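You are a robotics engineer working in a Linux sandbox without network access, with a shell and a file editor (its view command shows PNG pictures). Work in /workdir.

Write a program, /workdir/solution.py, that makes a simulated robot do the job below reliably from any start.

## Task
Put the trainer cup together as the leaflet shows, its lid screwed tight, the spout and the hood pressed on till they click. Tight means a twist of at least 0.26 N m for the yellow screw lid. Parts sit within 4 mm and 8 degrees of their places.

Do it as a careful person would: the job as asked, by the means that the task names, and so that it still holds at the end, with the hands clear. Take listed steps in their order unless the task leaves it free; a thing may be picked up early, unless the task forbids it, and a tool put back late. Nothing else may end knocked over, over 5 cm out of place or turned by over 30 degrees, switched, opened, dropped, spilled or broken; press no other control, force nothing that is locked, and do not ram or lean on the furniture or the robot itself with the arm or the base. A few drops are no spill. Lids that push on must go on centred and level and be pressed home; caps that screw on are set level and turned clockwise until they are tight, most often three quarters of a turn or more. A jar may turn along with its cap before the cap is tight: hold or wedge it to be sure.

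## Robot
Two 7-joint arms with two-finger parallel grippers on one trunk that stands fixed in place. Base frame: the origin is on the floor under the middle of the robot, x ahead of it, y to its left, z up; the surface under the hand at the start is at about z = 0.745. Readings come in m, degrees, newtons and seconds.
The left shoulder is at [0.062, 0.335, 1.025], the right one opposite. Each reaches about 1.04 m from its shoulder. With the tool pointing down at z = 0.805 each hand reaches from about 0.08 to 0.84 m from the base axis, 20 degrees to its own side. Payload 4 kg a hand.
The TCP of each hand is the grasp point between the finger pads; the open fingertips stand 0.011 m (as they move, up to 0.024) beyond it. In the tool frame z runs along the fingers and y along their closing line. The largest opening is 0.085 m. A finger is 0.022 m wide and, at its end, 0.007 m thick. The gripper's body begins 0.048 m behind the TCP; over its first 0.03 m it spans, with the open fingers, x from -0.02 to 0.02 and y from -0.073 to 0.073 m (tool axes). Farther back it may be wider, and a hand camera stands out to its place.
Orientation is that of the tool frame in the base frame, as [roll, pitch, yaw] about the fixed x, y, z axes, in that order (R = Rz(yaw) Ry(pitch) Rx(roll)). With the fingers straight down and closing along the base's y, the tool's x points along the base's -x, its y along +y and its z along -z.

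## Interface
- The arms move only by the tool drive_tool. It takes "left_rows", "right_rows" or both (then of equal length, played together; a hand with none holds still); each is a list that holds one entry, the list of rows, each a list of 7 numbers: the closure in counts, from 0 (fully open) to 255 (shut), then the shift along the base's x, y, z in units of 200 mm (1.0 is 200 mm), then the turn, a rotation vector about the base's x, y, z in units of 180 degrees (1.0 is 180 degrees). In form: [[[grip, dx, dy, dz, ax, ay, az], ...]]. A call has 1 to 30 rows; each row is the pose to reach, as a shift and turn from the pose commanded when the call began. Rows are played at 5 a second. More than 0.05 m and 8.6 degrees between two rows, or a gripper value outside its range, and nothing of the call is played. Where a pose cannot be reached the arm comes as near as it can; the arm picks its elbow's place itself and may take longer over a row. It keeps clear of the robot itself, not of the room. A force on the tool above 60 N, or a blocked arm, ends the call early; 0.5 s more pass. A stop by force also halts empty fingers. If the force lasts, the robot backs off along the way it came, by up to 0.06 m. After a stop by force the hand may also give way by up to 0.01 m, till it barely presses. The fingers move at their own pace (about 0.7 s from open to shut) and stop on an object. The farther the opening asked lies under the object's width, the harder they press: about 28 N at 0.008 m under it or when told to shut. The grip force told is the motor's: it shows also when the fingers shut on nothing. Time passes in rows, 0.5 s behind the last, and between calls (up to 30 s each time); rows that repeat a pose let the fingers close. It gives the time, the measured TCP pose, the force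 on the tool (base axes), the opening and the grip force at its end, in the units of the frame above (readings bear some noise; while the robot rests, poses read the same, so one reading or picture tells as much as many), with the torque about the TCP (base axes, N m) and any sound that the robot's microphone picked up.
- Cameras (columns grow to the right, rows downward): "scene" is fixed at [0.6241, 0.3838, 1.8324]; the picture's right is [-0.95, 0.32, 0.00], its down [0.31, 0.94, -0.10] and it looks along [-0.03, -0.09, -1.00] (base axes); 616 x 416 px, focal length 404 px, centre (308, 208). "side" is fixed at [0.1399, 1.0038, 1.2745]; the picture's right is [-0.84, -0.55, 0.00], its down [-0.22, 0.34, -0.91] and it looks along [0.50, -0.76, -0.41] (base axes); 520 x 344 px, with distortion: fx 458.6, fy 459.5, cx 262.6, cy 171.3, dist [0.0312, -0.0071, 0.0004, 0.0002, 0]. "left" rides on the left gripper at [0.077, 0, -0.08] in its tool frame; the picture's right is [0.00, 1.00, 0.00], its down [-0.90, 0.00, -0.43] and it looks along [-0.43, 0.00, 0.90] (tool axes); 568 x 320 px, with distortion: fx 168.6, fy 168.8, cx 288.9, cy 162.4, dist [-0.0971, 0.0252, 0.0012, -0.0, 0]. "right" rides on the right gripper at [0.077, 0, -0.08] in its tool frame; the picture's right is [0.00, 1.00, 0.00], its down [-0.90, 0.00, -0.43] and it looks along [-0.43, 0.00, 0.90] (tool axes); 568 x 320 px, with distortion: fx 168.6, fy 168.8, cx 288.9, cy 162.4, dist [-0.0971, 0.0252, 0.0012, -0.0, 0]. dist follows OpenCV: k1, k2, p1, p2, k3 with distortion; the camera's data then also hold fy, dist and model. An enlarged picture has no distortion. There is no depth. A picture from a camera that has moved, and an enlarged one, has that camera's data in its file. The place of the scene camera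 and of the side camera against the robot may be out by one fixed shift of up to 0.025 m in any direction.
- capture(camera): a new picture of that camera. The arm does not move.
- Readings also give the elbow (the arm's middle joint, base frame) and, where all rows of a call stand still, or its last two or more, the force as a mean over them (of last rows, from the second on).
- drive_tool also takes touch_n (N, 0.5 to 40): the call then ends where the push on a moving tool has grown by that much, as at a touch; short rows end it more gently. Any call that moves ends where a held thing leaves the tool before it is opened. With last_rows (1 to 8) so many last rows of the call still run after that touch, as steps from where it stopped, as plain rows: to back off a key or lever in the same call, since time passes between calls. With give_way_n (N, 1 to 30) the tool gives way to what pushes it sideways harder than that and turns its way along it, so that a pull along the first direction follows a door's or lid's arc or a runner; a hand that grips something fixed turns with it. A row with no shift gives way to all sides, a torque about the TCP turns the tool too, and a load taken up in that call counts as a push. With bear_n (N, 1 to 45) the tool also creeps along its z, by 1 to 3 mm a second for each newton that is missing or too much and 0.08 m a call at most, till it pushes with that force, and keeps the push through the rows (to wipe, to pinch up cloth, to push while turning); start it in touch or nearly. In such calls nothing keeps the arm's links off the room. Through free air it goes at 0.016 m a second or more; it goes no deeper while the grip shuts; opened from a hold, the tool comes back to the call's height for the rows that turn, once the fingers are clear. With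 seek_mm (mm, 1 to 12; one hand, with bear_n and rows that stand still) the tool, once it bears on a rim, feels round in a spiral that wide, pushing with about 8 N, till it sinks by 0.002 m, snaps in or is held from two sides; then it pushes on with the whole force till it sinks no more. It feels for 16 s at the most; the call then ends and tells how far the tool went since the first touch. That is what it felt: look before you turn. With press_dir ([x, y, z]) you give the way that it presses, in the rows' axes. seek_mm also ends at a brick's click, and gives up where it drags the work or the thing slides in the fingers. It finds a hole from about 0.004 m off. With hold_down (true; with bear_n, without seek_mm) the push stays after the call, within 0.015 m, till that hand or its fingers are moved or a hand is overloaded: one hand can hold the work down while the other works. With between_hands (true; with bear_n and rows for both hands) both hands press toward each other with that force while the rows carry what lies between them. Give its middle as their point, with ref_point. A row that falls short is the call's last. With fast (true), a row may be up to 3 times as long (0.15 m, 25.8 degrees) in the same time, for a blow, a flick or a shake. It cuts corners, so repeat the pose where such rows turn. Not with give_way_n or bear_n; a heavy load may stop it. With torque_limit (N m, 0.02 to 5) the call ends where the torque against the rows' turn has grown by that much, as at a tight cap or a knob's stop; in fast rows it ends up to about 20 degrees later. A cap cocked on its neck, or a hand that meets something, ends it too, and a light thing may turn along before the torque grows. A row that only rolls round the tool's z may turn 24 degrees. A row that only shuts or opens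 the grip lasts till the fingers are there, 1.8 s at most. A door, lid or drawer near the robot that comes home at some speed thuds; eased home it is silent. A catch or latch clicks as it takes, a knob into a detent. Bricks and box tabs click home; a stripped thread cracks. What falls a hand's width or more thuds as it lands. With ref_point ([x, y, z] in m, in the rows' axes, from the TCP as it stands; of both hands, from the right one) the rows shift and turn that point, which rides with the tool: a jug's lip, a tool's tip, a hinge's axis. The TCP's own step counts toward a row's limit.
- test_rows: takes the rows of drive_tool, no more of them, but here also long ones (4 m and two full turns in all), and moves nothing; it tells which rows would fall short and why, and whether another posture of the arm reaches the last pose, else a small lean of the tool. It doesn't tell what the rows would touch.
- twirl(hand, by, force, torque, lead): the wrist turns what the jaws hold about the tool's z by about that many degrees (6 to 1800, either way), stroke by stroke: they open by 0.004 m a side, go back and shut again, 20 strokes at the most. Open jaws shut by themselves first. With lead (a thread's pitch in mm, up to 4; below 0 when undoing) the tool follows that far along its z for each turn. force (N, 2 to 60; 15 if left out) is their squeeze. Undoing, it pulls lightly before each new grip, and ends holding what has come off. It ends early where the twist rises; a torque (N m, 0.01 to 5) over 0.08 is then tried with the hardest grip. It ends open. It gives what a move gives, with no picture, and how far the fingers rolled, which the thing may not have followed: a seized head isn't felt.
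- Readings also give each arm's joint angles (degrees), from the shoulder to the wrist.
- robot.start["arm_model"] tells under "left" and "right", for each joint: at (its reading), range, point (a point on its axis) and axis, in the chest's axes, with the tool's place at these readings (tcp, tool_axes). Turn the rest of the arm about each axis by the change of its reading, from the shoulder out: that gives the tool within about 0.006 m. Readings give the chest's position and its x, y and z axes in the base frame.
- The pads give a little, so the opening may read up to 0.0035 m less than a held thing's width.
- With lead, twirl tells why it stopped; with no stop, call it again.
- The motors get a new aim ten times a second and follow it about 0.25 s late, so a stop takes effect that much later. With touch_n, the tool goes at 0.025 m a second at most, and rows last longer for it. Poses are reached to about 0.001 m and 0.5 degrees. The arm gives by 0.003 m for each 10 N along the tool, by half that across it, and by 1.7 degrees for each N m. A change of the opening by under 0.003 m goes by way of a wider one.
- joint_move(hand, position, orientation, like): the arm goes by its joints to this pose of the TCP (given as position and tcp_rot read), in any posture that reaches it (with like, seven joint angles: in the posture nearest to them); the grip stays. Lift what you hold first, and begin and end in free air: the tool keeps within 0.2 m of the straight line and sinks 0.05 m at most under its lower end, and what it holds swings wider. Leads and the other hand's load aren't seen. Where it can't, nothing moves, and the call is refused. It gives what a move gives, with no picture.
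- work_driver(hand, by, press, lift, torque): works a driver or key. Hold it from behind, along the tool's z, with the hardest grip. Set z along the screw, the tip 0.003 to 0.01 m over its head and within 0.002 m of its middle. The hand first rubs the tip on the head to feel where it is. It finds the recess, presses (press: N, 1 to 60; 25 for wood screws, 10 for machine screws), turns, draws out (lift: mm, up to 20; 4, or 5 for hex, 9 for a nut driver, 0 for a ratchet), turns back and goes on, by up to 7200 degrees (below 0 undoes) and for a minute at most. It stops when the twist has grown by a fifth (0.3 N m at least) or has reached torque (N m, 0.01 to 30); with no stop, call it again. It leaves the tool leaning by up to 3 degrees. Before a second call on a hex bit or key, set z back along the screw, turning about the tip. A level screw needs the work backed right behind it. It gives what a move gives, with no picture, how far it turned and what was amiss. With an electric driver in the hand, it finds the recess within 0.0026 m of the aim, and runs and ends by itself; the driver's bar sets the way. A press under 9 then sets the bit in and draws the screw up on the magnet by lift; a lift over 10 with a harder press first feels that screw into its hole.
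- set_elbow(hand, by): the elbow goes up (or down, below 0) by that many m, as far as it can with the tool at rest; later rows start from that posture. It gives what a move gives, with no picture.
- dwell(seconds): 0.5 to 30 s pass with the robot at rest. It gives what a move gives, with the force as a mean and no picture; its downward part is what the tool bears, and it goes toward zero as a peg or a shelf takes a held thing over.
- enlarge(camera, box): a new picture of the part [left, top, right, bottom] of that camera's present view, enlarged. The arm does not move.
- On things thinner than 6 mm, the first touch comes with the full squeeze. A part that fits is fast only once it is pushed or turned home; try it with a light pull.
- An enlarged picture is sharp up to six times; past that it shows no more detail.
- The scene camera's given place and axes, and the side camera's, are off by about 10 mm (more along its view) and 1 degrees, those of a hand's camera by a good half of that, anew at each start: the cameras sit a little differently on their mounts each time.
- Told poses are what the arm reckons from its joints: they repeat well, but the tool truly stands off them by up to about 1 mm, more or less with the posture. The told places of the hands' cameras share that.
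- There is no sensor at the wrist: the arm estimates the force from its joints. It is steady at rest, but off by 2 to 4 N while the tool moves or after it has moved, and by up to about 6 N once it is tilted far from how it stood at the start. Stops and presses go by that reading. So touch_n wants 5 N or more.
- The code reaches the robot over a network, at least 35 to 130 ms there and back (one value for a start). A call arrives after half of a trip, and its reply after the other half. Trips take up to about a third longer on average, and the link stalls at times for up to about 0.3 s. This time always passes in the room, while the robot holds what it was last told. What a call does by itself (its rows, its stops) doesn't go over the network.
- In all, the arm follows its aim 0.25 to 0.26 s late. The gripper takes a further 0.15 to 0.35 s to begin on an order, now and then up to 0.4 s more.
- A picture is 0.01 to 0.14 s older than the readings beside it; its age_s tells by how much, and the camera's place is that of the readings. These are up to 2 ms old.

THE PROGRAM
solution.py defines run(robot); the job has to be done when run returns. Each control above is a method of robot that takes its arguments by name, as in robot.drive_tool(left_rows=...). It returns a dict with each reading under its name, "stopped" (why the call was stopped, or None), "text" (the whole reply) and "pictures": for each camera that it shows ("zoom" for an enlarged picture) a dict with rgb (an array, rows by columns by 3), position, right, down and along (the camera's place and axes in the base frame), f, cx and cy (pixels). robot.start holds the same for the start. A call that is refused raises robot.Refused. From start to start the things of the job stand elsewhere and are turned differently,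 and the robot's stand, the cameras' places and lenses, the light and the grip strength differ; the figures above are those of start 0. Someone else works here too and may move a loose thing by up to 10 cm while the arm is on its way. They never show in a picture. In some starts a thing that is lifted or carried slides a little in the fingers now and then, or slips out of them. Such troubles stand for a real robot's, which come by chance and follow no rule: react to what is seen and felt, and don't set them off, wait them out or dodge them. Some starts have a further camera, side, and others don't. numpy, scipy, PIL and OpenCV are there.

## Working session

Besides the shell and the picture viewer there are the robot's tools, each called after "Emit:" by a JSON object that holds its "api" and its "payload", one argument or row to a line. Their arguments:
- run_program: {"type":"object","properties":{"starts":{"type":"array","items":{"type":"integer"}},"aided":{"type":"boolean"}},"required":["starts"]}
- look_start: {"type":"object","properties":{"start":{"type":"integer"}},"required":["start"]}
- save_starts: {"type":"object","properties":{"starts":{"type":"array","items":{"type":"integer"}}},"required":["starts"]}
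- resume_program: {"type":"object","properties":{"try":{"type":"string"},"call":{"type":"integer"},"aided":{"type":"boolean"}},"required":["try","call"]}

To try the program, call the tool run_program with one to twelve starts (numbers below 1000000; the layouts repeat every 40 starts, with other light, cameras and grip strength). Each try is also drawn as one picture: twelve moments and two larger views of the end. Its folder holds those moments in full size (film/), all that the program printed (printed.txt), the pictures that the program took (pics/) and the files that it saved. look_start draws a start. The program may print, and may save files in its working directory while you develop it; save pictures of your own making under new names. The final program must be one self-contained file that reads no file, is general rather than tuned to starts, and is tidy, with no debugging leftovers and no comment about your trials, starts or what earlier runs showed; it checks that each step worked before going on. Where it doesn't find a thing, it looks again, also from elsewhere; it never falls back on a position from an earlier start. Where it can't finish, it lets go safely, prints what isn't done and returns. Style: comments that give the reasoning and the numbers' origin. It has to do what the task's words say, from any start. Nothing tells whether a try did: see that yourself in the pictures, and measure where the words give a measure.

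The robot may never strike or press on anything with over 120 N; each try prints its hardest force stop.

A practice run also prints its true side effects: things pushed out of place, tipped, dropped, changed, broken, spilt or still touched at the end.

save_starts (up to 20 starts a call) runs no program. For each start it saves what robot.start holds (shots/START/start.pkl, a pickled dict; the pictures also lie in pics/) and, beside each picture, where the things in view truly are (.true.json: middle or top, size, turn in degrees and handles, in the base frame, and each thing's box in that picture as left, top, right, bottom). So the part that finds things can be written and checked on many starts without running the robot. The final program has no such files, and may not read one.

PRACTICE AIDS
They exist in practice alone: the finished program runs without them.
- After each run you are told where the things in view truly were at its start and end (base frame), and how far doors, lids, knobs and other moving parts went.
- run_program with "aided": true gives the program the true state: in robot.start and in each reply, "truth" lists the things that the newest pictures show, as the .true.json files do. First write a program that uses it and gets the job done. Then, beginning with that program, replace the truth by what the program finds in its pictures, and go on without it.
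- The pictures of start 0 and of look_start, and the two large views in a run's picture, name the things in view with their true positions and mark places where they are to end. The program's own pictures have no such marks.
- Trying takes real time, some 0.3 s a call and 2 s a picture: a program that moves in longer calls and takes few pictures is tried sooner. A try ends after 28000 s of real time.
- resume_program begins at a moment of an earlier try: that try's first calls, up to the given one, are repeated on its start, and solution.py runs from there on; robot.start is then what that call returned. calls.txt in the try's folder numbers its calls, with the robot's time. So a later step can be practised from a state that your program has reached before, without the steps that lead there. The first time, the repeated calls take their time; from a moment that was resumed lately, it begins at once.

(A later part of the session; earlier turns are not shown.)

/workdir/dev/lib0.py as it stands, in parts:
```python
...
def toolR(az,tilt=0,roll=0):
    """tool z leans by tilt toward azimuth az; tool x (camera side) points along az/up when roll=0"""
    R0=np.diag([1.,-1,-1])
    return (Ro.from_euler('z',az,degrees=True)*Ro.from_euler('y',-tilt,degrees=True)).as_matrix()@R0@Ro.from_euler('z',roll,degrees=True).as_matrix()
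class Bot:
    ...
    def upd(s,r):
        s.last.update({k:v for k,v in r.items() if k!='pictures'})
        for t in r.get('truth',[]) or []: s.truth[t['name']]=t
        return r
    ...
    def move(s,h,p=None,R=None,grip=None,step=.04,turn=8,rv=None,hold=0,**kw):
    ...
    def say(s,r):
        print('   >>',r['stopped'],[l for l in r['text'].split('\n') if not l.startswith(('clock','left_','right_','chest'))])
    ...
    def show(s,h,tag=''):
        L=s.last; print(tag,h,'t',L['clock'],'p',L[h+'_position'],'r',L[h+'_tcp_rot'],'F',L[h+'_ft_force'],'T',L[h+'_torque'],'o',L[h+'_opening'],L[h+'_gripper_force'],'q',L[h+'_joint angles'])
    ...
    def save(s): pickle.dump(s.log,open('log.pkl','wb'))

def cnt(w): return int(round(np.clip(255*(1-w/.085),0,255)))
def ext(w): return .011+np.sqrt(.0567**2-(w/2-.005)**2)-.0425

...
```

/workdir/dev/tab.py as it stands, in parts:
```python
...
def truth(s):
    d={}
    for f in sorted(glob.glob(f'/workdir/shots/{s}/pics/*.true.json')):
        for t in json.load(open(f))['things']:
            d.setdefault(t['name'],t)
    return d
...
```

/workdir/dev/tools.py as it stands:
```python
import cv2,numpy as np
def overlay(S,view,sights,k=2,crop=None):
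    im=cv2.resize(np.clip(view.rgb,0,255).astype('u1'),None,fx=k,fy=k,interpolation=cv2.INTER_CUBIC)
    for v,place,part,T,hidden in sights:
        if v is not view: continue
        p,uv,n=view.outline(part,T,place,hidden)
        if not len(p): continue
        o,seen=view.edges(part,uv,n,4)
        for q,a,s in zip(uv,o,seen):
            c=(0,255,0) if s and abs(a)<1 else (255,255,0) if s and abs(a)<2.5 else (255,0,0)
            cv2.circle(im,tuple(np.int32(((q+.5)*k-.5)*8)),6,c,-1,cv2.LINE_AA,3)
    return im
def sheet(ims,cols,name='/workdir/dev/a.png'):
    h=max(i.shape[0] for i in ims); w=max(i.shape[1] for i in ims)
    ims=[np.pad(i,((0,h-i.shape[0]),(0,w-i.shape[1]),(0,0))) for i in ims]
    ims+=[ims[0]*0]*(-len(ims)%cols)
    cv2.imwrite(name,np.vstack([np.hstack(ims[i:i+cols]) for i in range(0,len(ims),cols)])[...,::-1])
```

View /workdir/dev/a.png

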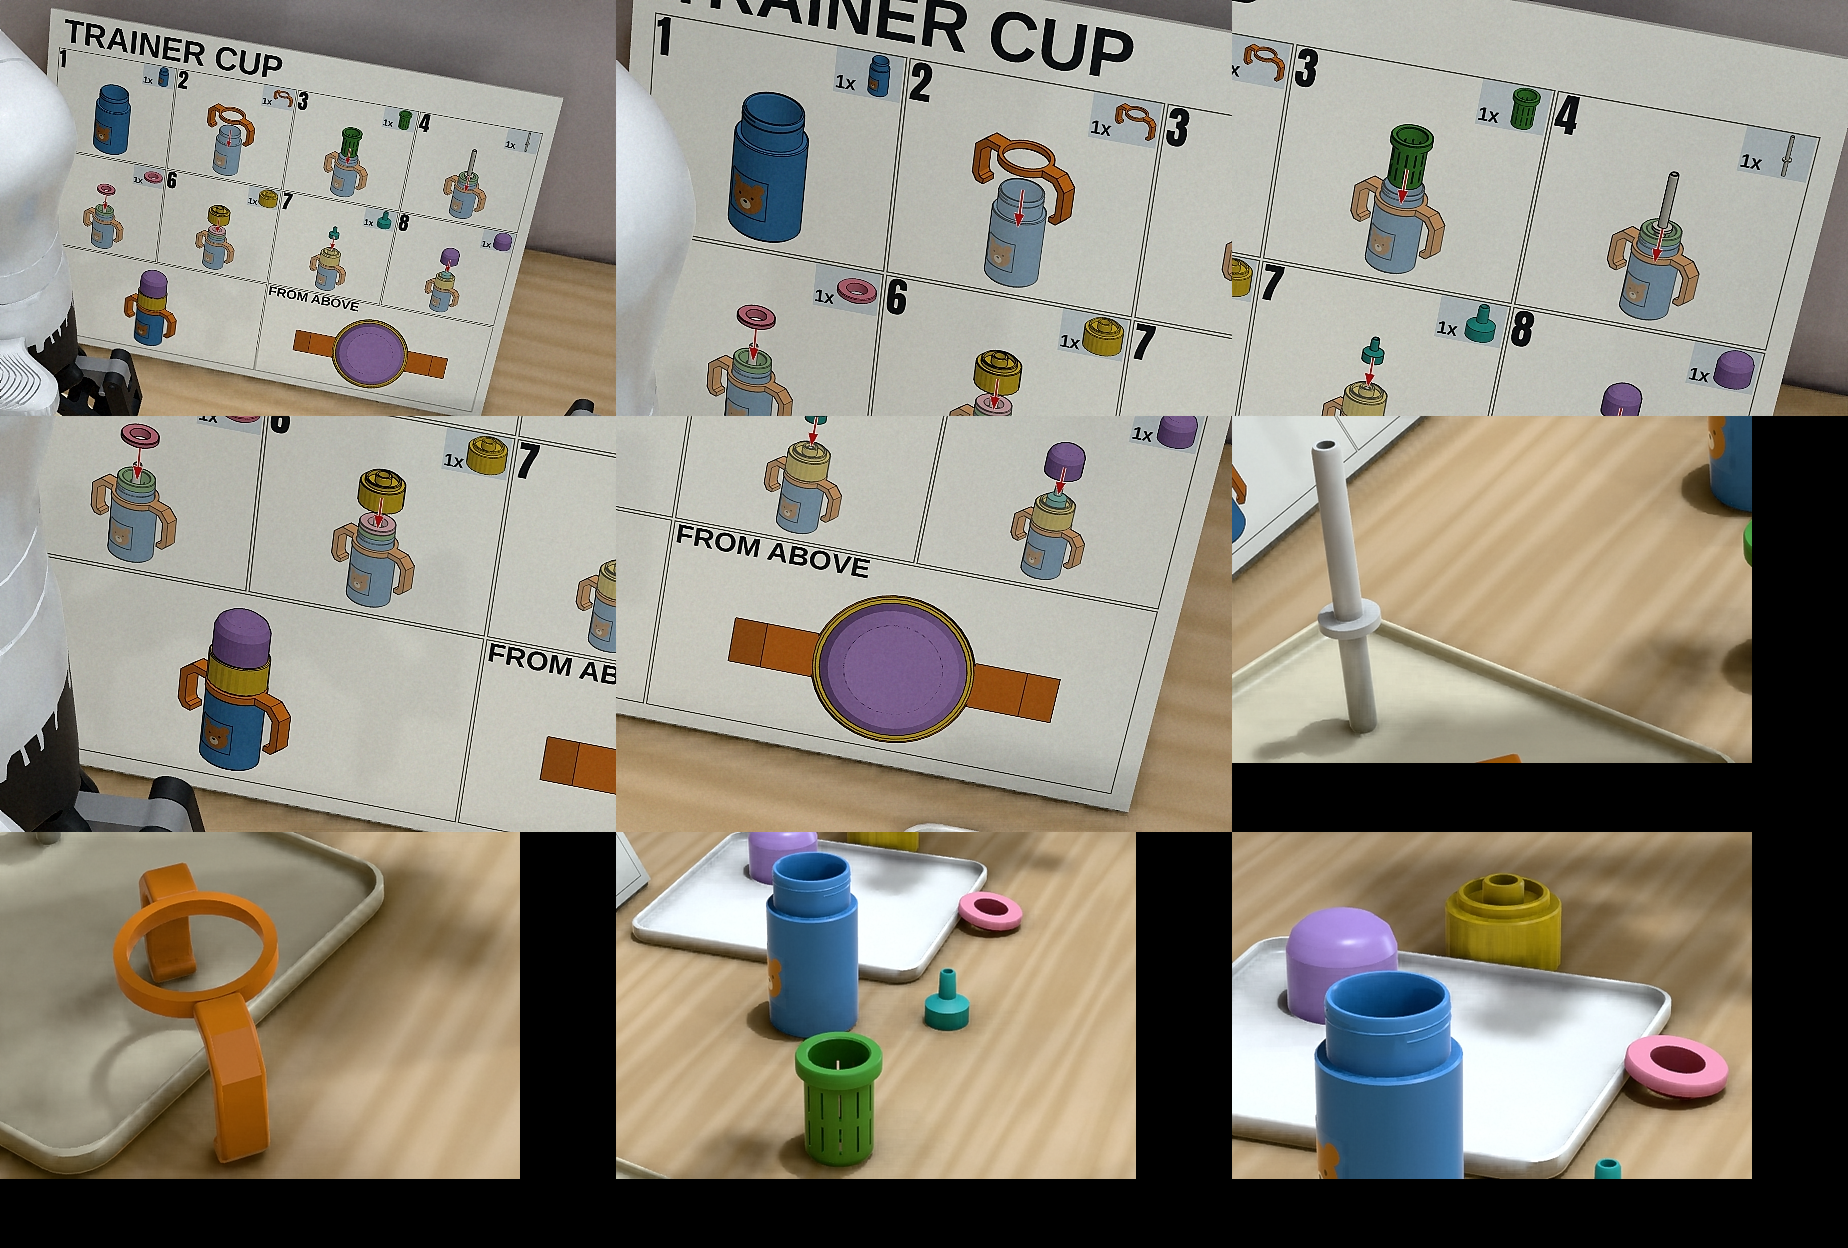

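```bash
cd /workdir; cat > dev/exp.py <<'E'
import sys; sys.path.insert(0,'/workdir/dev')
from lib0 import *
N=dict(cup='blue trainer cup',ring='orange handle ring',basket='green fruit basket',straw='white inner straw',seal='pink seal ring',lid='yellow screw lid',spout='teal spout',hood='purple hood')
W=dict(cup=.048,ring=.060,basket=.048,straw=.0112,seal=.048,lid=.0586,spout=.0284,hood=.054)
TIP=dict(cup=.091,ring=.045,basket=.052,straw=.109,seal=.005,lid=.012,spout=.007,hood=.012)
FOOT=dict(cup=0,ring=.038,basket=.0535,straw=.008,seal=.1105,lid=.094,spout=.126,hood=.126)
SITE=np.array([.32,.17])
def tr(b,n):
    b.upd(b.r.capture(camera='left')); t=b.truth[N[n]]; return t
def tshow(b,*ns,cam='right'):
    b.upd(b.r.capture(camera=cam))
    for n in ns:
        t=b.truth[N[n]]; print('   T',n,t['centre'],t['yaw'],t['tilt'],t['foot_top_z'])
def ft(b,tag,h='left'):
    L=b.last; print(tag,'t',L['clock'],'p',L[h+'_position'],'F',L[h+'_ft_force'],'T',L[h+'_torque'],'o',L[h+'_opening'],L[h+'_gripper_force'])
def pick(b,n,az=0,under=.008):
    t=b.truth[N[n]]; c=np.array(t['centre']); R=toolR(az)
    b.move('left',[*b.cmd['left'][0][:2],1.02])
    b.move('left',[c[0],c[1],1.02],R,grip=cnt(min(.085,W[n]+.022)))
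    b.move('left',[c[0],c[1],t['foot_top_z'][1]+.04],hold=1)
    t=tr(b,n); c=np.array(t['centre']); foot=max(.745,t['foot_top_z'][0])
    b.move('left',[c[0],c[1],t['foot_top_z'][1]+.04],hold=1)
    z=foot+TIP[n]+ext(W[n])
    b.move('left',[c[0],c[1],z],step=.015,hold=2)
    b.move('left',grip=cnt(W[n]-under),hold=1); ft(b,'held '+n)
    b.move('left',[c[0],c[1],1.02],step=.025)
    return t
def over(b,n,xy,az=0,up=.05):
    z=.745+FOOT[n]+TIP[n]+ext(W[n])
    b.move('left',[*xy,1.02],toolR(az),step=.03)
    b.move('left',[*xy,z+up],hold=3)
    return z
def lower(b,n,xy,z,touch=6):
    r=b.move('left',[*xy,z-.004],step=.003,touch_n=touch); b.say(r); ft(b,'down %s want %.4f'%(n,z)); return r
def release(b,n):
    b.move('left',grip=cnt(min(.085,W[n]+.02)),hold=1)
    p=b.cmd['left'][0]; b.move('left',[p[0],p[1],1.02],step=.025)
E
cat > solution.py <<'E'
import sys; sys.path.insert(0,'/workdir/dev')
from exp import *
def run(robot):
    b=Bot(robot)
    b.move('right',[.30,-.35,1.0],rv=[0,0,-90])
    b.move('left',rv=[0,0,b.last['left_joint angles'][6]])
    t=pick(b,'cup',az=60); 
    az=60-t['yaw']
    z=over(b,'cup',SITE,az); lower(b,'cup',SITE,z); release(b,'cup')
    b.move('right',[.32,-.25,.95],toolR(90,45)); b.show('right')
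    b.move('right',[SITE[0],SITE[1]-.12,.745+.09],toolR(90,90),hold=2); b.show('right'); print(b.last['right_elbow'])
    tshow(b,'cup'); xy=np.array(b.truth[N['cup']]['centre'][:2])
    for n,a,pa in (('ring',b.truth[N['ring']]['yaw']-180,0),('basket',0,0),('straw',0,0),('seal',0,0)):
        pick(b,n,a); z=over(b,n,xy,pa,up={'ring':.03,'basket':.065,'straw':.075,'seal':.035}[n]); tshow(b,'cup',n)
        d=np.array(b.truth[N['cup']]['centre'][:2])-b.truth[N[n]]['centre'][:2]; q=xy+d
        b.move('left',[*q,b.cmd['left'][0][2]],hold=2)
        lower(b,n,q,z); tshow(b,'cup',n); release(b,n); tshow(b,'cup',n)
    b.save()
E
```

```text
(no output)
```

Emit:
{"api": "run_program", "payload": {
  "starts": [1],
  "aided": true
}}

```text
start 1: the program ran to its end; ended at 145 s after 86 calls; force stops 0; side effects: none; picture: runs/009_start1/film.png
truly, at the start (base frame, m): blue trainer cup middle [0.5, 0.177, 0.799], turned 129.0 degrees; orange handle ring middle [0.449, 0.526, 0.775], turned 132.0 degrees; green fruit basket middle [0.431, 0.314, 0.777], turned -128.0 degrees; white inner straw middle [0.579, 0.424, 0.813], turned 77.0 degrees; pink seal ring middle [0.43, 0.0, 0.753], turned 15.0 degrees; yellow screw lid middle [0.553, -0.116, 0.767], turned 50.0 degrees; teal spout middle [0.417, 0.15, 0.763], turned 75.0 degrees; purple hood middle [0.606, -0.03, 0.772], turned 90.0 degrees; white tray middle [0.561, 0.015, 0.751], turned -90.0 degrees; cream tray middle [0.545, 0.478, 0.764], turned -103.0 degrees
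truly, at the end (base frame, m): blue trainer cup middle [0.319, 0.17, 0.799], turned -1.0 degrees; orange handle ring middle [0.319, 0.171, 0.809], turned 178.0 degrees; green fruit basket middle [0.32, 0.17, 0.83], turned -127.0 degrees; white inner straw middle [0.32, 0.17, 0.817], turned 76.0 degrees; pink seal ring middle [0.32, 0.17, 0.862], turned 16.0 degrees; yellow screw lid middle [0.553, -0.116, 0.767], turned 50.0 degrees; teal spout middle [0.417, 0.15, 0.763], turned 75.0 degrees; purple hood middle [0.606, -0.03, 0.772], turned 90.0 degrees; white tray middle [0.561, 0.015, 0.751], turned -90.0 degrees
 0.8724 t 89.7 p [0.3201, 0.1696, 0.8736] F [-0.1, -0.4, 0.4] T [0.1, 0.09, -0.15] o 0.0477 34.1
   T cup [0.319, 0.17, 0.799] -1.0 0 [0.745, 0.853]
   T basket [0.32, 0.17, 0.831] -127.0 0 [0.799, 0.863]
   T cup [0.319, 0.17, 0.799] -1.0 0 [0.745, 0.853]
   T basket [0.32, 0.171, 0.83] -127.0 0 [0.799, 0.862]
held straw t 103.5 p [0.5788, 0.4245, 0.883] F [0.0, -0.9, 0.3] T [0.09, 0.16, -0.04] o 0.0109 23.1
   T cup [0.319, 0.17, 0.799] -1.0 0 [0.745, 0.853]
   T straw [0.319, 0.17, 0.893] 76.0 0 [0.828, 0.957]
STOP stopped in row 27 (left hand): the force on the tool changed by as much as was asked; the commanded pose now lies on the row's line, as far along as the tool got
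   >> stopped in row 27 (left hand): the force on the tool changed by as much as was asked; the commanded pose now lies on the row's line, as far along as the tool got ["left joints allow a turn about the tool's z of: [290.0, -140.0]", "stopped in row 27 (left hand): the force on the tool changed by as much as was asked; the commanded pose now lies on the row's line, as far along as the tool got"]
down straw want 0.8872 t 117.4 p [0.3185, 0.1699, 0.8871] F [0.4, 0.8, 1.5] T [-0.13, 0.27, -0.12] o 0.0109 23.4
   T cup [0.319, 0.17, 0.799] -1.0 0 [0.745, 0.853]
   T straw [0.32, 0.17, 0.818] 76.0 0 [0.753, 0.882]
   T cup [0.319, 0.17, 0.799] -1.0 0 [0.745, 0.853]
   T straw [0.32, 0.17, 0.817] 76.0 0 [0.753, 0.882]
held seal t 130.4 p [0.4298, 0.0003, 0.7721] F [0.6, 0.6, 0.7] T [-0.08, 0.17, -0.13] o 0.0474 34.2
   T cup [0.319, 0.17, 0.799] -1.0 0 [0.745, 0.853]
   T seal [0.319, 0.171, 0.9] 15.0 10 [0.889, 0.91]
STOP stopped in row 14 (left hand): the force on the tool changed by as much as was asked; the commanded pose now lies on the row's line, as far along as the tool got
   >> stopped in row 14 (left hand): the force on the tool changed by as much as was asked; the commanded pose now lies on the row's line, as far along as the tool got ["left joints allow a turn about the tool's z of: [290.0, -140.0]", "stopped in row 14 (left hand): the force on the tool changed by as much as was asked; the commanded pose now lies on the row's line, as far along as the tool got"]
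down seal want 0.8824 t 141.5 p [0.3193, 0.1692, 0.8837] F [0.4, -0.5, 1.5] T [0.15, 0.2, 0.0] o 0.0474 34.2
   T cup [0.319, 0.17, 0.799] -1.0 0 [0.745, 0.853]
   T seal [0.319, 0.17, 0.865] 15.0 9 [0.856, 0.875]
   T cup [0.319, 0.17, 0.799] -1.0 0 [0.745, 0.853]
   T seal [0.32, 0.17, 0.862] 16.0 0 [0.856, 0.868]
```

```bash
cd /workdir; cat runs/009_start1/printed.txt | cut -c1-220 | grep -v '>>' | head -40; tail -5 runs/009_start1/calls.txt | cut -c1-200
```

```text
held cup t 17.7 p [0.4997, 0.1767, 0.8579] F [-0.2, 0.6, 1.1] T [-0.08, 0.07, -0.22] o 0.0483 34.0
STOP stopped in row 19 (left hand): the force on the tool changed by as much as was asked; the commanded pose now lies on the row's line, as far along as the tool got
down cup want 0.8579 t 29.9 p [0.3195, 0.1693, 0.858] F [0.9, 0.0, 1.7] T [-0.02, 0.18, -0.06] o 0.0483 33.7
 right t 35.2 p [0.3196, -0.25, 0.9496] r [180.0, -45.2, 90.0] F [-0.2, 0.9, -1.7] T [0.4, -0.19, -0.12] o 0.0851 0.2 q [-10.2, 16.8, 22.4, 130.2, -45.5, 71.6, 153.1]
 right t 39.2 p [0.3201, 0.0503, 0.8345] r [-9.9, -89.7, -79.9] F [0.1, -2.0, -2.9] T [1.0, 0.17, 0.0] o 0.0851 0.0 q [-41.2, 122.7, -68.2, 127.4, -39.8, -4.3, 168.2]
[0.3229, -0.5721, 0.8019]
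   T cup [0.319, 0.17, 0.799] -1.0 0 [0.745, 0.853]
held ring t 50.5 p [0.4493, 0.5264, 0.8097] F [0.8, 0.2, 0.7] T [0.01, 0.22, -0.05] o 0.0602 33.7
   T cup [0.319, 0.17, 0.799] -1.0 0 [0.745, 0.853]
   T ring [0.32, 0.171, 0.843] 179.0 2 [0.813, 0.874]
down ring want 0.8474 t 62.5 p [0.319, 0.17, 0.8442] F [-0.7, 0.4, 4.3] T [-0.15, 0.18, -0.02] o 0.0602 34.3
   T cup [0.319, 0.17, 0.799] -1.0 0 [0.745, 0.853]
   T ring [0.319, 0.171, 0.81] 179.0 2 [0.78, 0.84]
   T cup [0.319, 0.17, 0.799] -1.0 0 [0.745, 0.853]
   T ring [0.319, 0.17, 0.809] 179.0 0 [0.781, 0.837]
held basket t 76.8 p [0.432, 0.3148, 0.8192] F [1.0, -0.3, 1.3] T [-0.12, 0.23, -0.01] o 0.0477 34.1
   T cup [0.319, 0.17, 0.799] -1.0 0 [0.745, 0.853]
   T basket [0.319, 0.171, 0.895] -127.0 0 [0.863, 0.926]
STOP stopped in row 24 (left hand): the force on the tool changed by as much as was asked; the commanded pose now lies on the row's line, as far along as the tool got
down basket want 0.8724 t 89.7 p [0.3201, 0.1696, 0.8736] F [-0.1, -0.4, 0.4] T [0.1, 0.09, -0.15] o 0.0477 34.1
   T cup [0.319, 0.17, 0.799] -1.0 0 [0.745, 0.853]
   T basket [0.32, 0.17, 0.831] -127.0 0 [0.799, 0.863]
   T cup [0.319, 0.17, 0.799] -1.0 0 [0.745, 0.853]
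   T basket [0.32, 0.171, 0.83] -127.0 0 [0.799, 0.862]
held straw t 103.5 p [0.5788, 0.4245, 0.883] F [0.0, -0.9, 0.3] T [0.09, 0.16, -0.04] o 0.0109 23.1
   T cup [0.319, 0.17, 0.799] -1.0 0 [0.745, 0.853]
   T straw [0.319, 0.17, 0.893] 76.0 0 [0.828, 0.957]
STOP stopped in row 27 (left hand): the force on the tool changed by as much as was asked; the commanded pose now lies on the row's line, as far along as the tool got
down straw want 0.8872 t 117.4 p [0.3185, 0.1699, 0.8871] F [0.4, 0.8, 1.5] T [-0.13, 0.27, -0.12] o 0.0109 23.4
   T cup [0.319, 0.17, 0.799] -1.0 0 [0.745, 0.853]
   T straw [0.32, 0.17, 0.818] 76.0 0 [0.753, 0.882]
   T cup [0.319, 0.17, 0.799] -1.0 0 [0.745, 0.853]
   T straw [0.32, 0.17, 0.817] 76.0 0 [0.753, 0.882]
held seal t 130.4 p [0.4298, 0.0003, 0.7721] F [0.6, 0.6, 0.7] T [-0.08, 0.17, -0.13] o 0.0474 34.2
   T cup [0.319, 0.17, 0.799] -1.0 0 [0.745, 0.853]
   T seal [0.319, 0.171, 0.9] 15.0 10 [0.889, 0.91]
STOP stopped in row 14 (left hand): the force on the tool changed by as much as was asked; the commanded pose now lies on the row's line, as far along as the tool got
down seal want 0.8824 t 141.5 p [0.3193, 0.1692, 0.8837] F [0.4, -0.5, 1.5] T [0.15, 0.2, 0.0] o 0.0474 34.2
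   T cup [0.319, 0.17, 0.799] -1.0 0 [0.745, 0.853]
   T seal [0.319, 0.17, 0.865] 15.0 9 [0.856, 0.875]
82 141.5 s drive_tool
83 141.6 s capture
84 142.9 s drive_tool
85 144.7 s drive_tool
86 144.8 s capture
```

View /workdir/runs/009_start1/film.png

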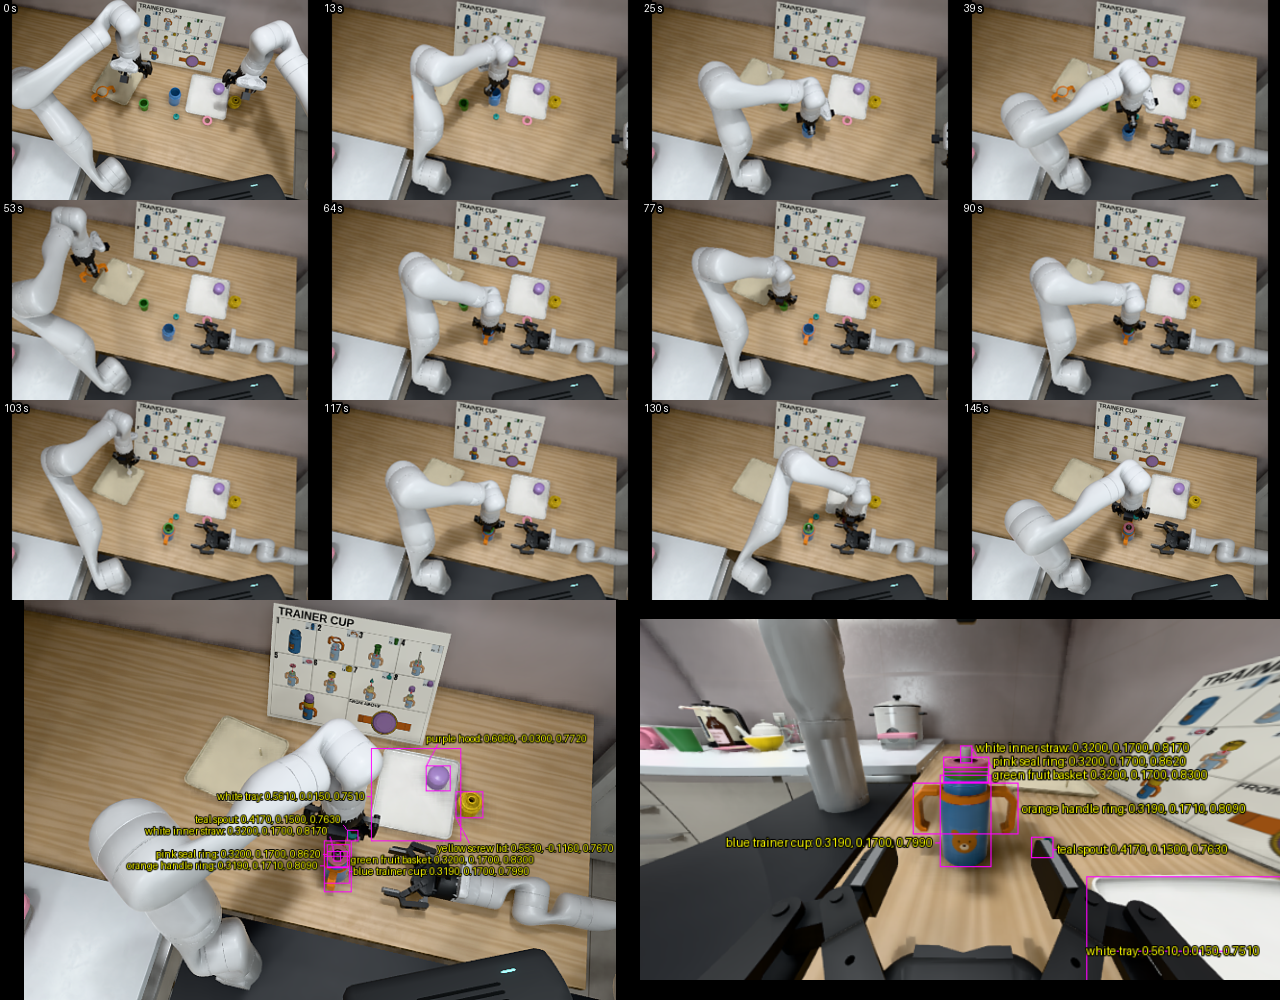

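```bash
cd /workdir; cat > solution.py <<'E'
import sys; sys.path.insert(0,'/workdir/dev')
from exp import *
def run(robot):
    b=Bot(robot); b.grip['left']=cnt(.068)
    xy=np.array([.3195,.170])
    r=b.upd(robot.set_elbow(hand='right',by=.2)); b.say(r); b.show('right'); print(b.last['right_elbow'])
    R=toolR(90,80); P=np.array([*xy,.745+.063])
    b.move('right',P-R[:,2]*.07,R,grip=cnt(.068),hold=2); b.show('right')
    box(b,'right',[0,0,568,320],'pre')
    b.move('right',P-R[:,2]*.004,step=.01,touch_n=8,hold=2); ft(b,'in','right'); tshow(b,'cup','ring')
    b.move('right',grip=cnt(.045),hold=2); ft(b,'shut','right'); tshow(b,'cup','ring'); b.show('right'); print(b.last['right_elbow'])
    b.upd(robot.capture(camera='scene'))
    n='lid'
    pick(b,n,-30); z=over(b,n,xy,0,up=.05); tshow(b,'cup',n)
    d=np.array(b.truth[N['cup']]['centre'][:2])-b.truth[N[n]]['centre'][:2]; q=xy+d
    b.move('left',[*q,b.cmd['left'][0][2]],hold=2)
    box(b,'right',[0,0,568,320],'lid over'); box(b,'left',[0,0,568,320],'lid over')
    lower(b,n,q,z); tshow(b,'cup',n)
    box(b,'right',[0,0,568,320],'lid on')
    b.save()
E
```

```text
(no output)
```

Emit:
{"api": "resume_program", "payload": {
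  "try": "009_start1",
  "call": 86,
  "aided": true
}}

```text
start 1: the program ran to its end; ended at 181 s after 25 calls; force stops 0; side effects: trainer is still touched; trainer lid is still touched; picture: runs/010_start1/film.png
truly, at the start (base frame, m): blue trainer cup middle [0.5, 0.177, 0.799], turned 129.0 degrees; orange handle ring middle [0.449, 0.526, 0.775], turned 132.0 degrees; green fruit basket middle [0.431, 0.314, 0.777], turned -128.0 degrees; white inner straw middle [0.579, 0.424, 0.813], turned 77.0 degrees; pink seal ring middle [0.43, 0.0, 0.753], turned 15.0 degrees; yellow screw lid middle [0.553, -0.116, 0.767], turned 50.0 degrees; teal spout middle [0.417, 0.15, 0.763], turned 75.0 degrees; purple hood middle [0.606, -0.03, 0.772], turned 90.0 degrees; white tray middle [0.561, 0.015, 0.751], turned -90.0 degrees; cream tray middle [0.545, 0.478, 0.764], turned -103.0 degrees
truly, at the end (base frame, m): blue trainer cup middle [0.319, 0.171, 0.799], turned -1.0 degrees; orange handle ring middle [0.319, 0.171, 0.809], turned 178.0 degrees; green fruit basket middle [0.32, 0.171, 0.831], turned -128.0 degrees; white inner straw middle [0.32, 0.17, 0.818], turned 75.0 degrees; pink seal ring middle [0.32, 0.171, 0.862], turned 15.0 degrees; yellow screw lid middle [0.32, 0.171, 0.868], turned 79.0 degrees; teal spout middle [0.417, 0.15, 0.763], turned 75.0 degrees; purple hood middle [0.606, -0.03, 0.772], turned 90.0 degrees; white tray middle [0.561, 0.015, 0.751], turned -90.0 degrees; cream tray middle [0.545, 0.478, 0.764], turned -103.0 degrees
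   >> None ['right hand out of reach, approached as far as the arm can: row 1']
 right t 150.1 p [0.3199, 0.0504, 0.8346] r [-9.2, -89.7, -80.6] F [-1.3, -1.8, -1.6] T [0.96, 0.27, -0.25] o 0.0851 0.0 q [-34.6, 109.8, -58.0, 127.4, 78.8, -16.4, 45.7]
[0.383, -0.5629, 0.887]
 right t 151.6 p [0.3189, 0.1008, 0.8209] r [179.7, -80.1, 90.2] F [-1.9, -0.9, -2.7] T [0.98, 0.1, -0.25] o 0.0678 0.0 q [-14.0, 91.2, -50.4, 128.9, 53.4, -36.1, 53.7]
in t 155.3 p [0.3189, 0.1657, 0.8085] F [-1.2, 0.4, -2.2] T [0.97, 0.08, -0.18] o 0.0678 0.2
   T cup [0.319, 0.17, 0.799] -1.0 0 [0.745, 0.853]
   T ring [0.319, 0.171, 0.809] 178.0 0 [0.781, 0.837]
shut t 157.0 p [0.3189, 0.1655, 0.8085] F [-1.9, -0.4, -1.9] T [0.96, 0.07, -0.28] o 0.0576 34.9
   T cup [0.319, 0.171, 0.799] -1.0 0 [0.745, 0.853]
   T ring [0.318, 0.171, 0.809] 178.0 0 [0.781, 0.837]
 right t 157.0 p [0.3189, 0.1655, 0.8085] r [179.8, -80.1, 90.0] F [-1.9, -0.4, -1.9] T [0.96, 0.07, -0.28] o 0.0576 34.9 q [-3.4, 92.3, -52.1, 122.3, 47.3, -39.4, 54.4]
[0.479, -0.3629, 1.0131]
held lid t 167.9 p [0.5534, -0.1162, 0.7771] F [0.2, -0.4, 0.1] T [0.1, 0.1, 0.05] o 0.0579 34.5
   T cup [0.319, 0.171, 0.799] -1.0 0 [0.745, 0.853]
   T lid [0.319, 0.17, 0.91] 79.0 0 [0.888, 0.932]
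STOP stopped in row 17 (left hand): the force on the tool changed by as much as was asked; the commanded pose now lies on the row's line, as far along as the tool got
   >> stopped in row 17 (left hand): the force on the tool changed by as much as was asked; the commanded pose now lies on the row's line, as far along as the tool got ["left joints allow a turn about the tool's z of: [290.0, -230.0]", "stopped in row 17 (left hand): the force on the tool changed by as much as was asked; the commanded pose now lies on the row's line, as far along as the tool got"]
down lid want 0.8707 t 181.2 p [0.3197, 0.1704, 0.8778] F [-1.3, 1.1, 3.4] T [-0.03, 0.09, -0.09] o 0.0579 34.4
   T cup [0.319, 0.171, 0.799] -1.0 0 [0.745, 0.853]
   T lid [0.319, 0.171, 0.868] 79.0 0 [0.846, 0.89]
```

View /workdir/runs/010_start1/film.png

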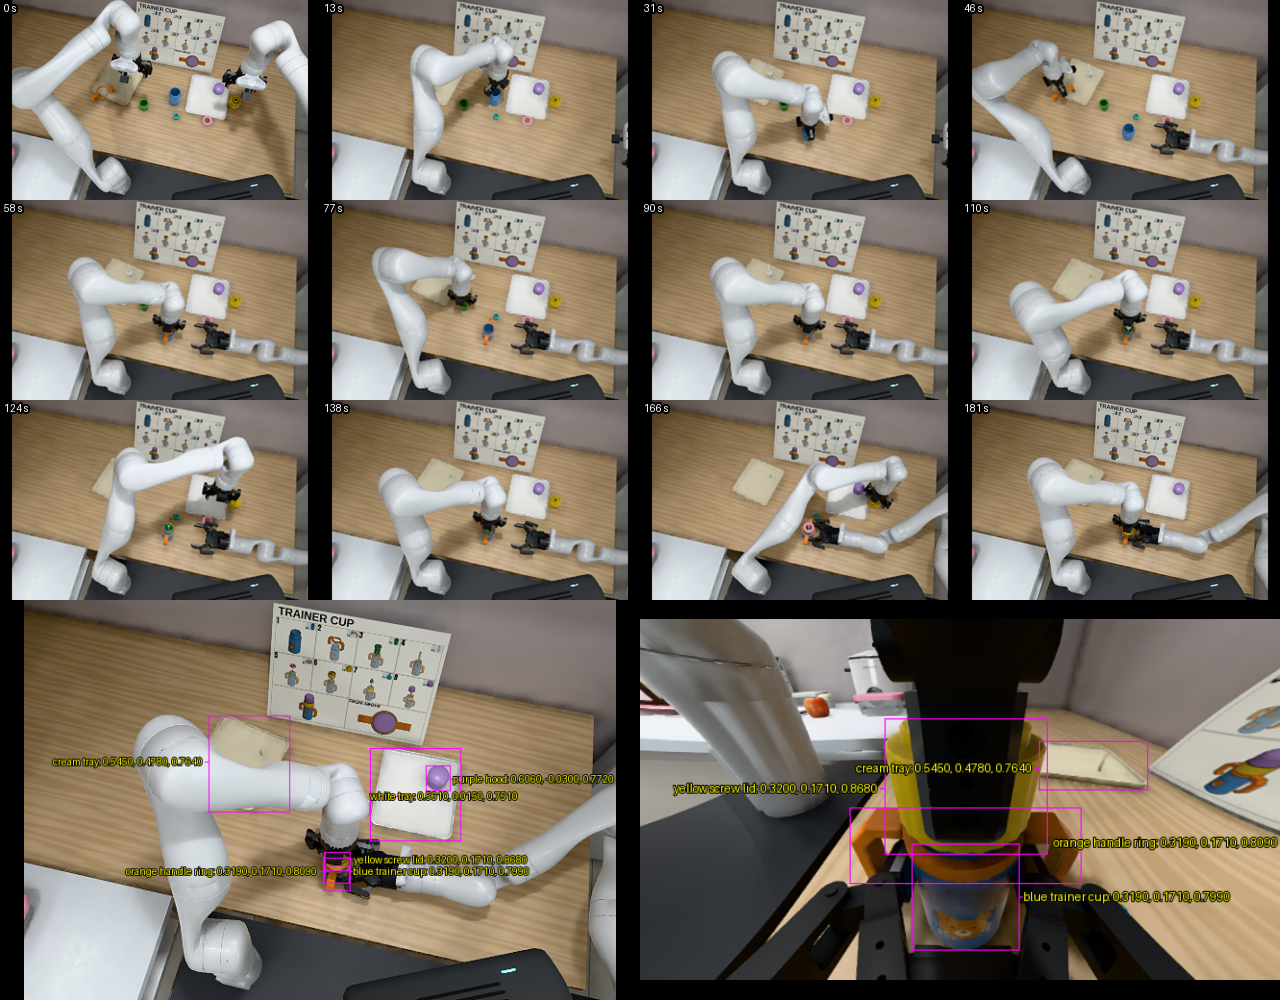

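```bash
cd /workdir; tail -3 runs/010_start1/calls.txt; python3 - <<'E'
import pickle,sys
sys.path.insert(0,'dev')
from tools import sheet
L=pickle.load(open('runs/010_start1/log.pkl','rb'))
sheet([e['zoom']['rgb'] for e in L],2)
E
```

```text
109 181.2 s drive_tool
110 181.3 s capture
111 181.4 s enlarge
```

View /workdir/dev/a.png

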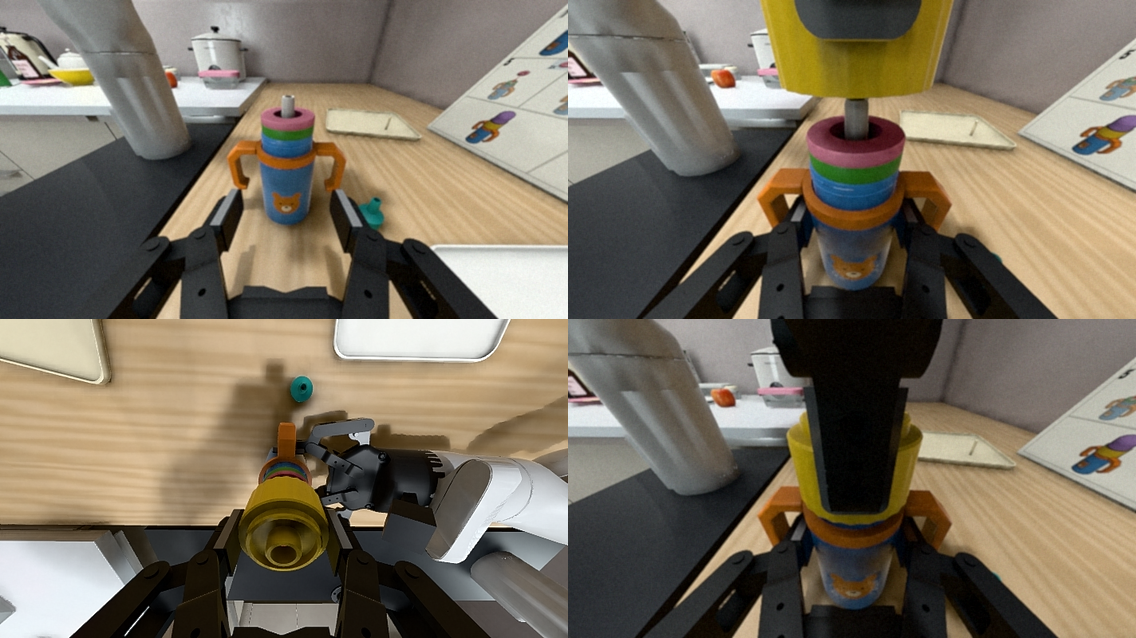

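```bash
cd /workdir; cat > solution.py <<'E'
import sys; sys.path.insert(0,'/workdir/dev')
from exp import *
def run(robot):
    b=Bot(robot); b.grip['left']=cnt(.045); b.grip['right']=cnt(.045)
    b.move('left',grip=cnt(.070),hold=1); tshow(b,'lid')
    b.move('left',rv=[0,0,170]); b.show('left')
    b.move('left',grip=cnt(.045),hold=1); ft(b,'shut')
    for i in range(14):
        r=b.move('left',rv=[0,0,-24],turn=6,bear_n=6,torque_limit=.6,hold=2)
        L=b.last; print(i,'z',L['left_position'],'yaw',L['left_tcp_rot'][2],'F',L['left_ft_force'],'T',L['left_torque'][2],'TR',L['right_torque'][2]); 
        if i%2: tshow(b,'cup','ring','lid')
        if r['stopped']: b.say(r); break
    tshow(b,'cup','ring','lid'); print(r['text'])
    b.save()
E
```

```text
(no output)
```

Emit:
{"api": "resume_program", "payload": {
  "try": "010_start1",
  "call": 111,
  "aided": true
}}

```text
start 1: the program ran to its end; ended at 215 s after 26 calls; force stops 0; side effects: trainer is still touched; trainer lid is still touched; picture: runs/011_start1/film.png
truly, at the start (base frame, m): blue trainer cup middle [0.5, 0.177, 0.799], turned 129.0 degrees; orange handle ring middle [0.449, 0.526, 0.775], turned 132.0 degrees; green fruit basket middle [0.431, 0.314, 0.777], turned -128.0 degrees; white inner straw middle [0.579, 0.424, 0.813], turned 77.0 degrees; pink seal ring middle [0.43, 0.0, 0.753], turned 15.0 degrees; yellow screw lid middle [0.553, -0.116, 0.767], turned 50.0 degrees; teal spout middle [0.417, 0.15, 0.763], turned 75.0 degrees; purple hood middle [0.606, -0.03, 0.772], turned 90.0 degrees; white tray middle [0.561, 0.015, 0.751], turned -90.0 degrees; cream tray middle [0.545, 0.478, 0.764], turned -103.0 degrees
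truly, at the end (base frame, m): blue trainer cup middle [0.32, 0.171, 0.799], turned -1.0 degrees; orange handle ring middle [0.319, 0.171, 0.809], turned 178.0 degrees; green fruit basket middle [0.32, 0.171, 0.83], turned -128.0 degrees; white inner straw middle [0.32, 0.17, 0.817], turned 75.0 degrees; pink seal ring middle [0.321, 0.171, 0.862], turned 15.0 degrees; yellow screw lid middle [0.32, 0.171, 0.864], turned 103.0 degrees; teal spout middle [0.417, 0.15, 0.763], turned 75.0 degrees; purple hood middle [0.606, -0.03, 0.772], turned 90.0 degrees; white tray middle [0.561, 0.015, 0.751], turned -90.0 degrees; cream tray middle [0.545, 0.478, 0.764], turned -103.0 degrees
T -0.01 TR -0.21
5 z [0.3198, 0.1706, 0.8765] yaw 25.9 F [-1.9, -2.0, 6.0] T -0.15 TR -0.03
   T cup [0.32, 0.171, 0.799] -1.0 0 [0.745, 0.853]
   T ring [0.319, 0.172, 0.809] 178.0 0 [0.781, 0.837]
   T lid [0.32, 0.171, 0.866] -65.0 0 [0.844, 0.888]
6 z [0.3197, 0.1705, 0.8762] yaw 2.1 F [-1.1, 0.0, 7.3] T 0.0 TR 0.01
7 z [0.3197, 0.1705, 0.876] yaw -21.8 F [-0.7, 0.3, 6.3] T 0.13 TR -0.01
   T cup [0.32, 0.171, 0.799] -1.0 0 [0.745, 0.853]
   T ring [0.319, 0.171, 0.809] 178.0 0 [0.781, 0.837]
   T lid [0.32, 0.171, 0.866] -112.0 0 [0.844, 0.888]
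8 z [0.3195, 0.1706, 0.8757] yaw -46.0 F [-1.3, 0.1, 5.5] T -0.05 TR -0.02
9 z [0.3196, 0.1706, 0.8754] yaw -70.1 F [-0.8, 0.3, 5.7] T 0.08 TR -0.15
   T cup [0.32, 0.171, 0.799] -1.0 0 [0.745, 0.853]
   T ring [0.319, 0.171, 0.809] 178.0 0 [0.781, 0.837]
   T lid [0.32, 0.171, 0.865] -161.0 0 [0.843, 0.887]
10 z [0.3197, 0.1706, 0.8752] yaw -93.9 F [-1.1, 1.5, 5.4] T 0.06 TR 0.03
11 z [0.3198, 0.1706, 0.8748] yaw -117.8 F [-1.1, 0.7, 8.1] T -0.01 TR -0.09
   T cup [0.32, 0.171, 0.799] -1.0 0 [0.745, 0.853]
   T ring [0.319, 0.171, 0.809] 178.0 0 [0.781, 0.837]
   T lid [0.32, 0.171, 0.865] 152.0 0 [0.843, 0.887]
12 z [0.32, 0.1704, 0.8745] yaw -142.2 F [-2.3, -0.1, 8.5] T -0.11 TR -0.12
13 z [0.3199, 0.1706, 0.8743] yaw -166.0 F [0.2, -1.0, 5.7] T 0.01 TR -0.27
   T cup [0.32, 0.171, 0.799] -1.0 0 [0.745, 0.853]
   T ring [0.319, 0.171, 0.809] 178.0 0 [0.781, 0.837]
   T lid [0.32, 0.171, 0.864] 103.0 0 [0.842, 0.886]
   T cup [0.32, 0.171, 0.799] -1.0 0 [0.745, 0.853]
   T ring [0.319, 0.172, 0.809] 178.0 0 [0.781, 0.837]
   T lid [0.32, 0.171, 0.864] 103.0 0 [0.842, 0.886]
clock: 214.8
left_position: [0.3199, 0.1706, 0.8743]
left_tcp_rot: [-179.9, 0.3, -166.0]
left_ft_force: [0.2, -1.0, 5.7]
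left_mean force: [-0.28, -1.39, 6.15]
left_torque: [-0.06, 0.07, 0.01]
left_opening: 0.0589
left_gripper_force: 35.0
left_joint angles: [5.1, 18.3, -32.4, 126.0, 15.7, 39.2, 117.7]
left_elbow: [0.1889, 0.3249, 1.425]
right_position: [0.3198, 0.1662, 0.8083]
right_tcp_rot: [179.9, -80.1, 89.9]
right_ft_force: [1.2, 0.3, -2.4]
right_mean force: [0.73, -0.09, -2.05]
right_torque: [1.17, 0.24, -0.27]
right_opening: 0.0576
right_gripper_force: 35.0
right_joint angles: [-3.4, 92.3, -52.2, 122.1, 47.3, -39.2, 54.3]
right_elbow: [0.479, -0.3631, 1.013]
left joints allow a turn about the tool's z of: [130.0, -360.0]
chest position: [-0.0, -0.0, 1.0248]
chest axes: [[1.0, 0.0, 0.0001], [0.0, 1.0, 0.0001], [-0.0001, -0.0001, 1.0]]
```

```bash
cd /workdir; cat runs/011_start1/printed.txt | cut -c1-200 | head -30
```

```text
   T lid [0.319, 0.171, 0.868] 80.0 0 [0.846, 0.89]
 left t 188.0 p [0.3199, 0.1711, 0.8781] r [180.0, -0.1, 170.0] F [0.0, 1.3, 0.3] T [-0.23, 0.15, -0.09] o 0.0701 0.1 q [72.8, 19.3, 52.5, 127.6, -22.7, 42.8, -174.9]
shut t 189.4 p [0.3199, 0.1706, 0.878] F [0.3, 0.4, 0.8] T [-0.21, 0.25, -0.07] o 0.0589 34.5
0 z [0.32, 0.1706, 0.8778] yaw 146.4 F [-0.4, 0.4, 5.7] T -0.05 TR -0.12
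1 z [0.3199, 0.1706, 0.8776] yaw 122.2 F [-0.9, -0.4, 6.1] T -0.05 TR -0.16
   T cup [0.32, 0.171, 0.799] -1.0 0 [0.745, 0.853]
   T ring [0.319, 0.171, 0.809] 178.0 0 [0.781, 0.837]
   T lid [0.32, 0.171, 0.867] 32.0 0 [0.845, 0.889]
2 z [0.3197, 0.1708, 0.8773] yaw 98.1 F [-0.6, -1.4, 6.1] T -0.07 TR -0.13
3 z [0.3197, 0.1706, 0.8769] yaw 74.2 F [-1.2, -1.0, 5.6] T 0.03 TR -0.04
   T cup [0.32, 0.171, 0.799] -1.0 0 [0.745, 0.853]
   T ring [0.319, 0.172, 0.809] 178.0 0 [0.781, 0.837]
   T lid [0.32, 0.171, 0.867] -16.0 0 [0.845, 0.889]
4 z [0.3196, 0.1706, 0.8766] yaw 50.1 F [-1.6, -1.8, 5.2] T -0.01 TR -0.21
5 z [0.3198, 0.1706, 0.8765] yaw 25.9 F [-1.9, -2.0, 6.0] T -0.15 TR -0.03
   T cup [0.32, 0.171, 0.799] -1.0 0 [0.745, 0.853]
   T ring [0.319, 0.172, 0.809] 178.0 0 [0.781, 0.837]
   T lid [0.32, 0.171, 0.866] -65.0 0 [0.844, 0.888]
6 z [0.3197, 0.1705, 0.8762] yaw 2.1 F [-1.1, 0.0, 7.3] T 0.0 TR 0.01
7 z [0.3197, 0.1705, 0.876] yaw -21.8 F [-0.7, 0.3, 6.3] T 0.13 TR -0.01
   T cup [0.32, 0.171, 0.799] -1.0 0 [0.745, 0.853]
   T ring [0.319, 0.171, 0.809] 178.0 0 [0.781, 0.837]
   T lid [0.32, 0.171, 0.866] -112.0 0 [0.844, 0.888]
8 z [0.3195, 0.1706, 0.8757] yaw -46.0 F [-1.3, 0.1, 5.5] T -0.05 TR -0.02
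9 z [0.3196, 0.1706, 0.8754] yaw -70.1 F [-0.8, 0.3, 5.7] T 0.08 TR -0.15
   T cup [0.32, 0.171, 0.799] -1.0 0 [0.745, 0.853]
   T ring [0.319, 0.171, 0.809] 178.0 0 [0.781, 0.837]
   T lid [0.32, 0.171, 0.865] -161.0 0 [0.843, 0.887]
10 z [0.3197, 0.1706, 0.8752] yaw -93.9 F [-1.1, 1.5, 5.4] T 0.06 TR 0.03
11 z [0.3198, 0.1706, 0.8748] yaw -117.8 F [-1.1, 0.7, 8.1] T -0.01 TR -0.09
```

```bash
cd /workdir; tail -2 runs/011_start1/calls.txt
cat > solution.py <<'E'
import sys; sys.path.insert(0,'/workdir/dev')
from exp import *
def run(robot):
    b=Bot(robot); b.grip['left']=cnt(.045); b.grip['right']=cnt(.045)
    b.move('left',grip=cnt(.070),hold=1)
    b.move('left',rv=[0,0,260])
    b.move('left',grip=cnt(.045),hold=1); ft(b,'shut')
    for i in range(24):
        r=b.move('left',rv=[0,0,-12],turn=4,bear_n=6,torque_limit=.5,hold=2)
        L=b.last; print(i,'z',L['left_position'][2],'yaw',L['left_tcp_rot'][2],'F',L['left_ft_force'][2],'T',L['left_torque'][2],'TR',L['right_torque'][2]); 
        if r['stopped'] or L['left_torque'][2]>.45: b.say(r); break
    for i in range(3): b.upd(robot.dwell(seconds=1)); ft(b,'dwell')
    tshow(b,'cup','ring','lid')
    b.save()
E
```

```text
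136 214.9 s capture
137 215.0 s capture
```

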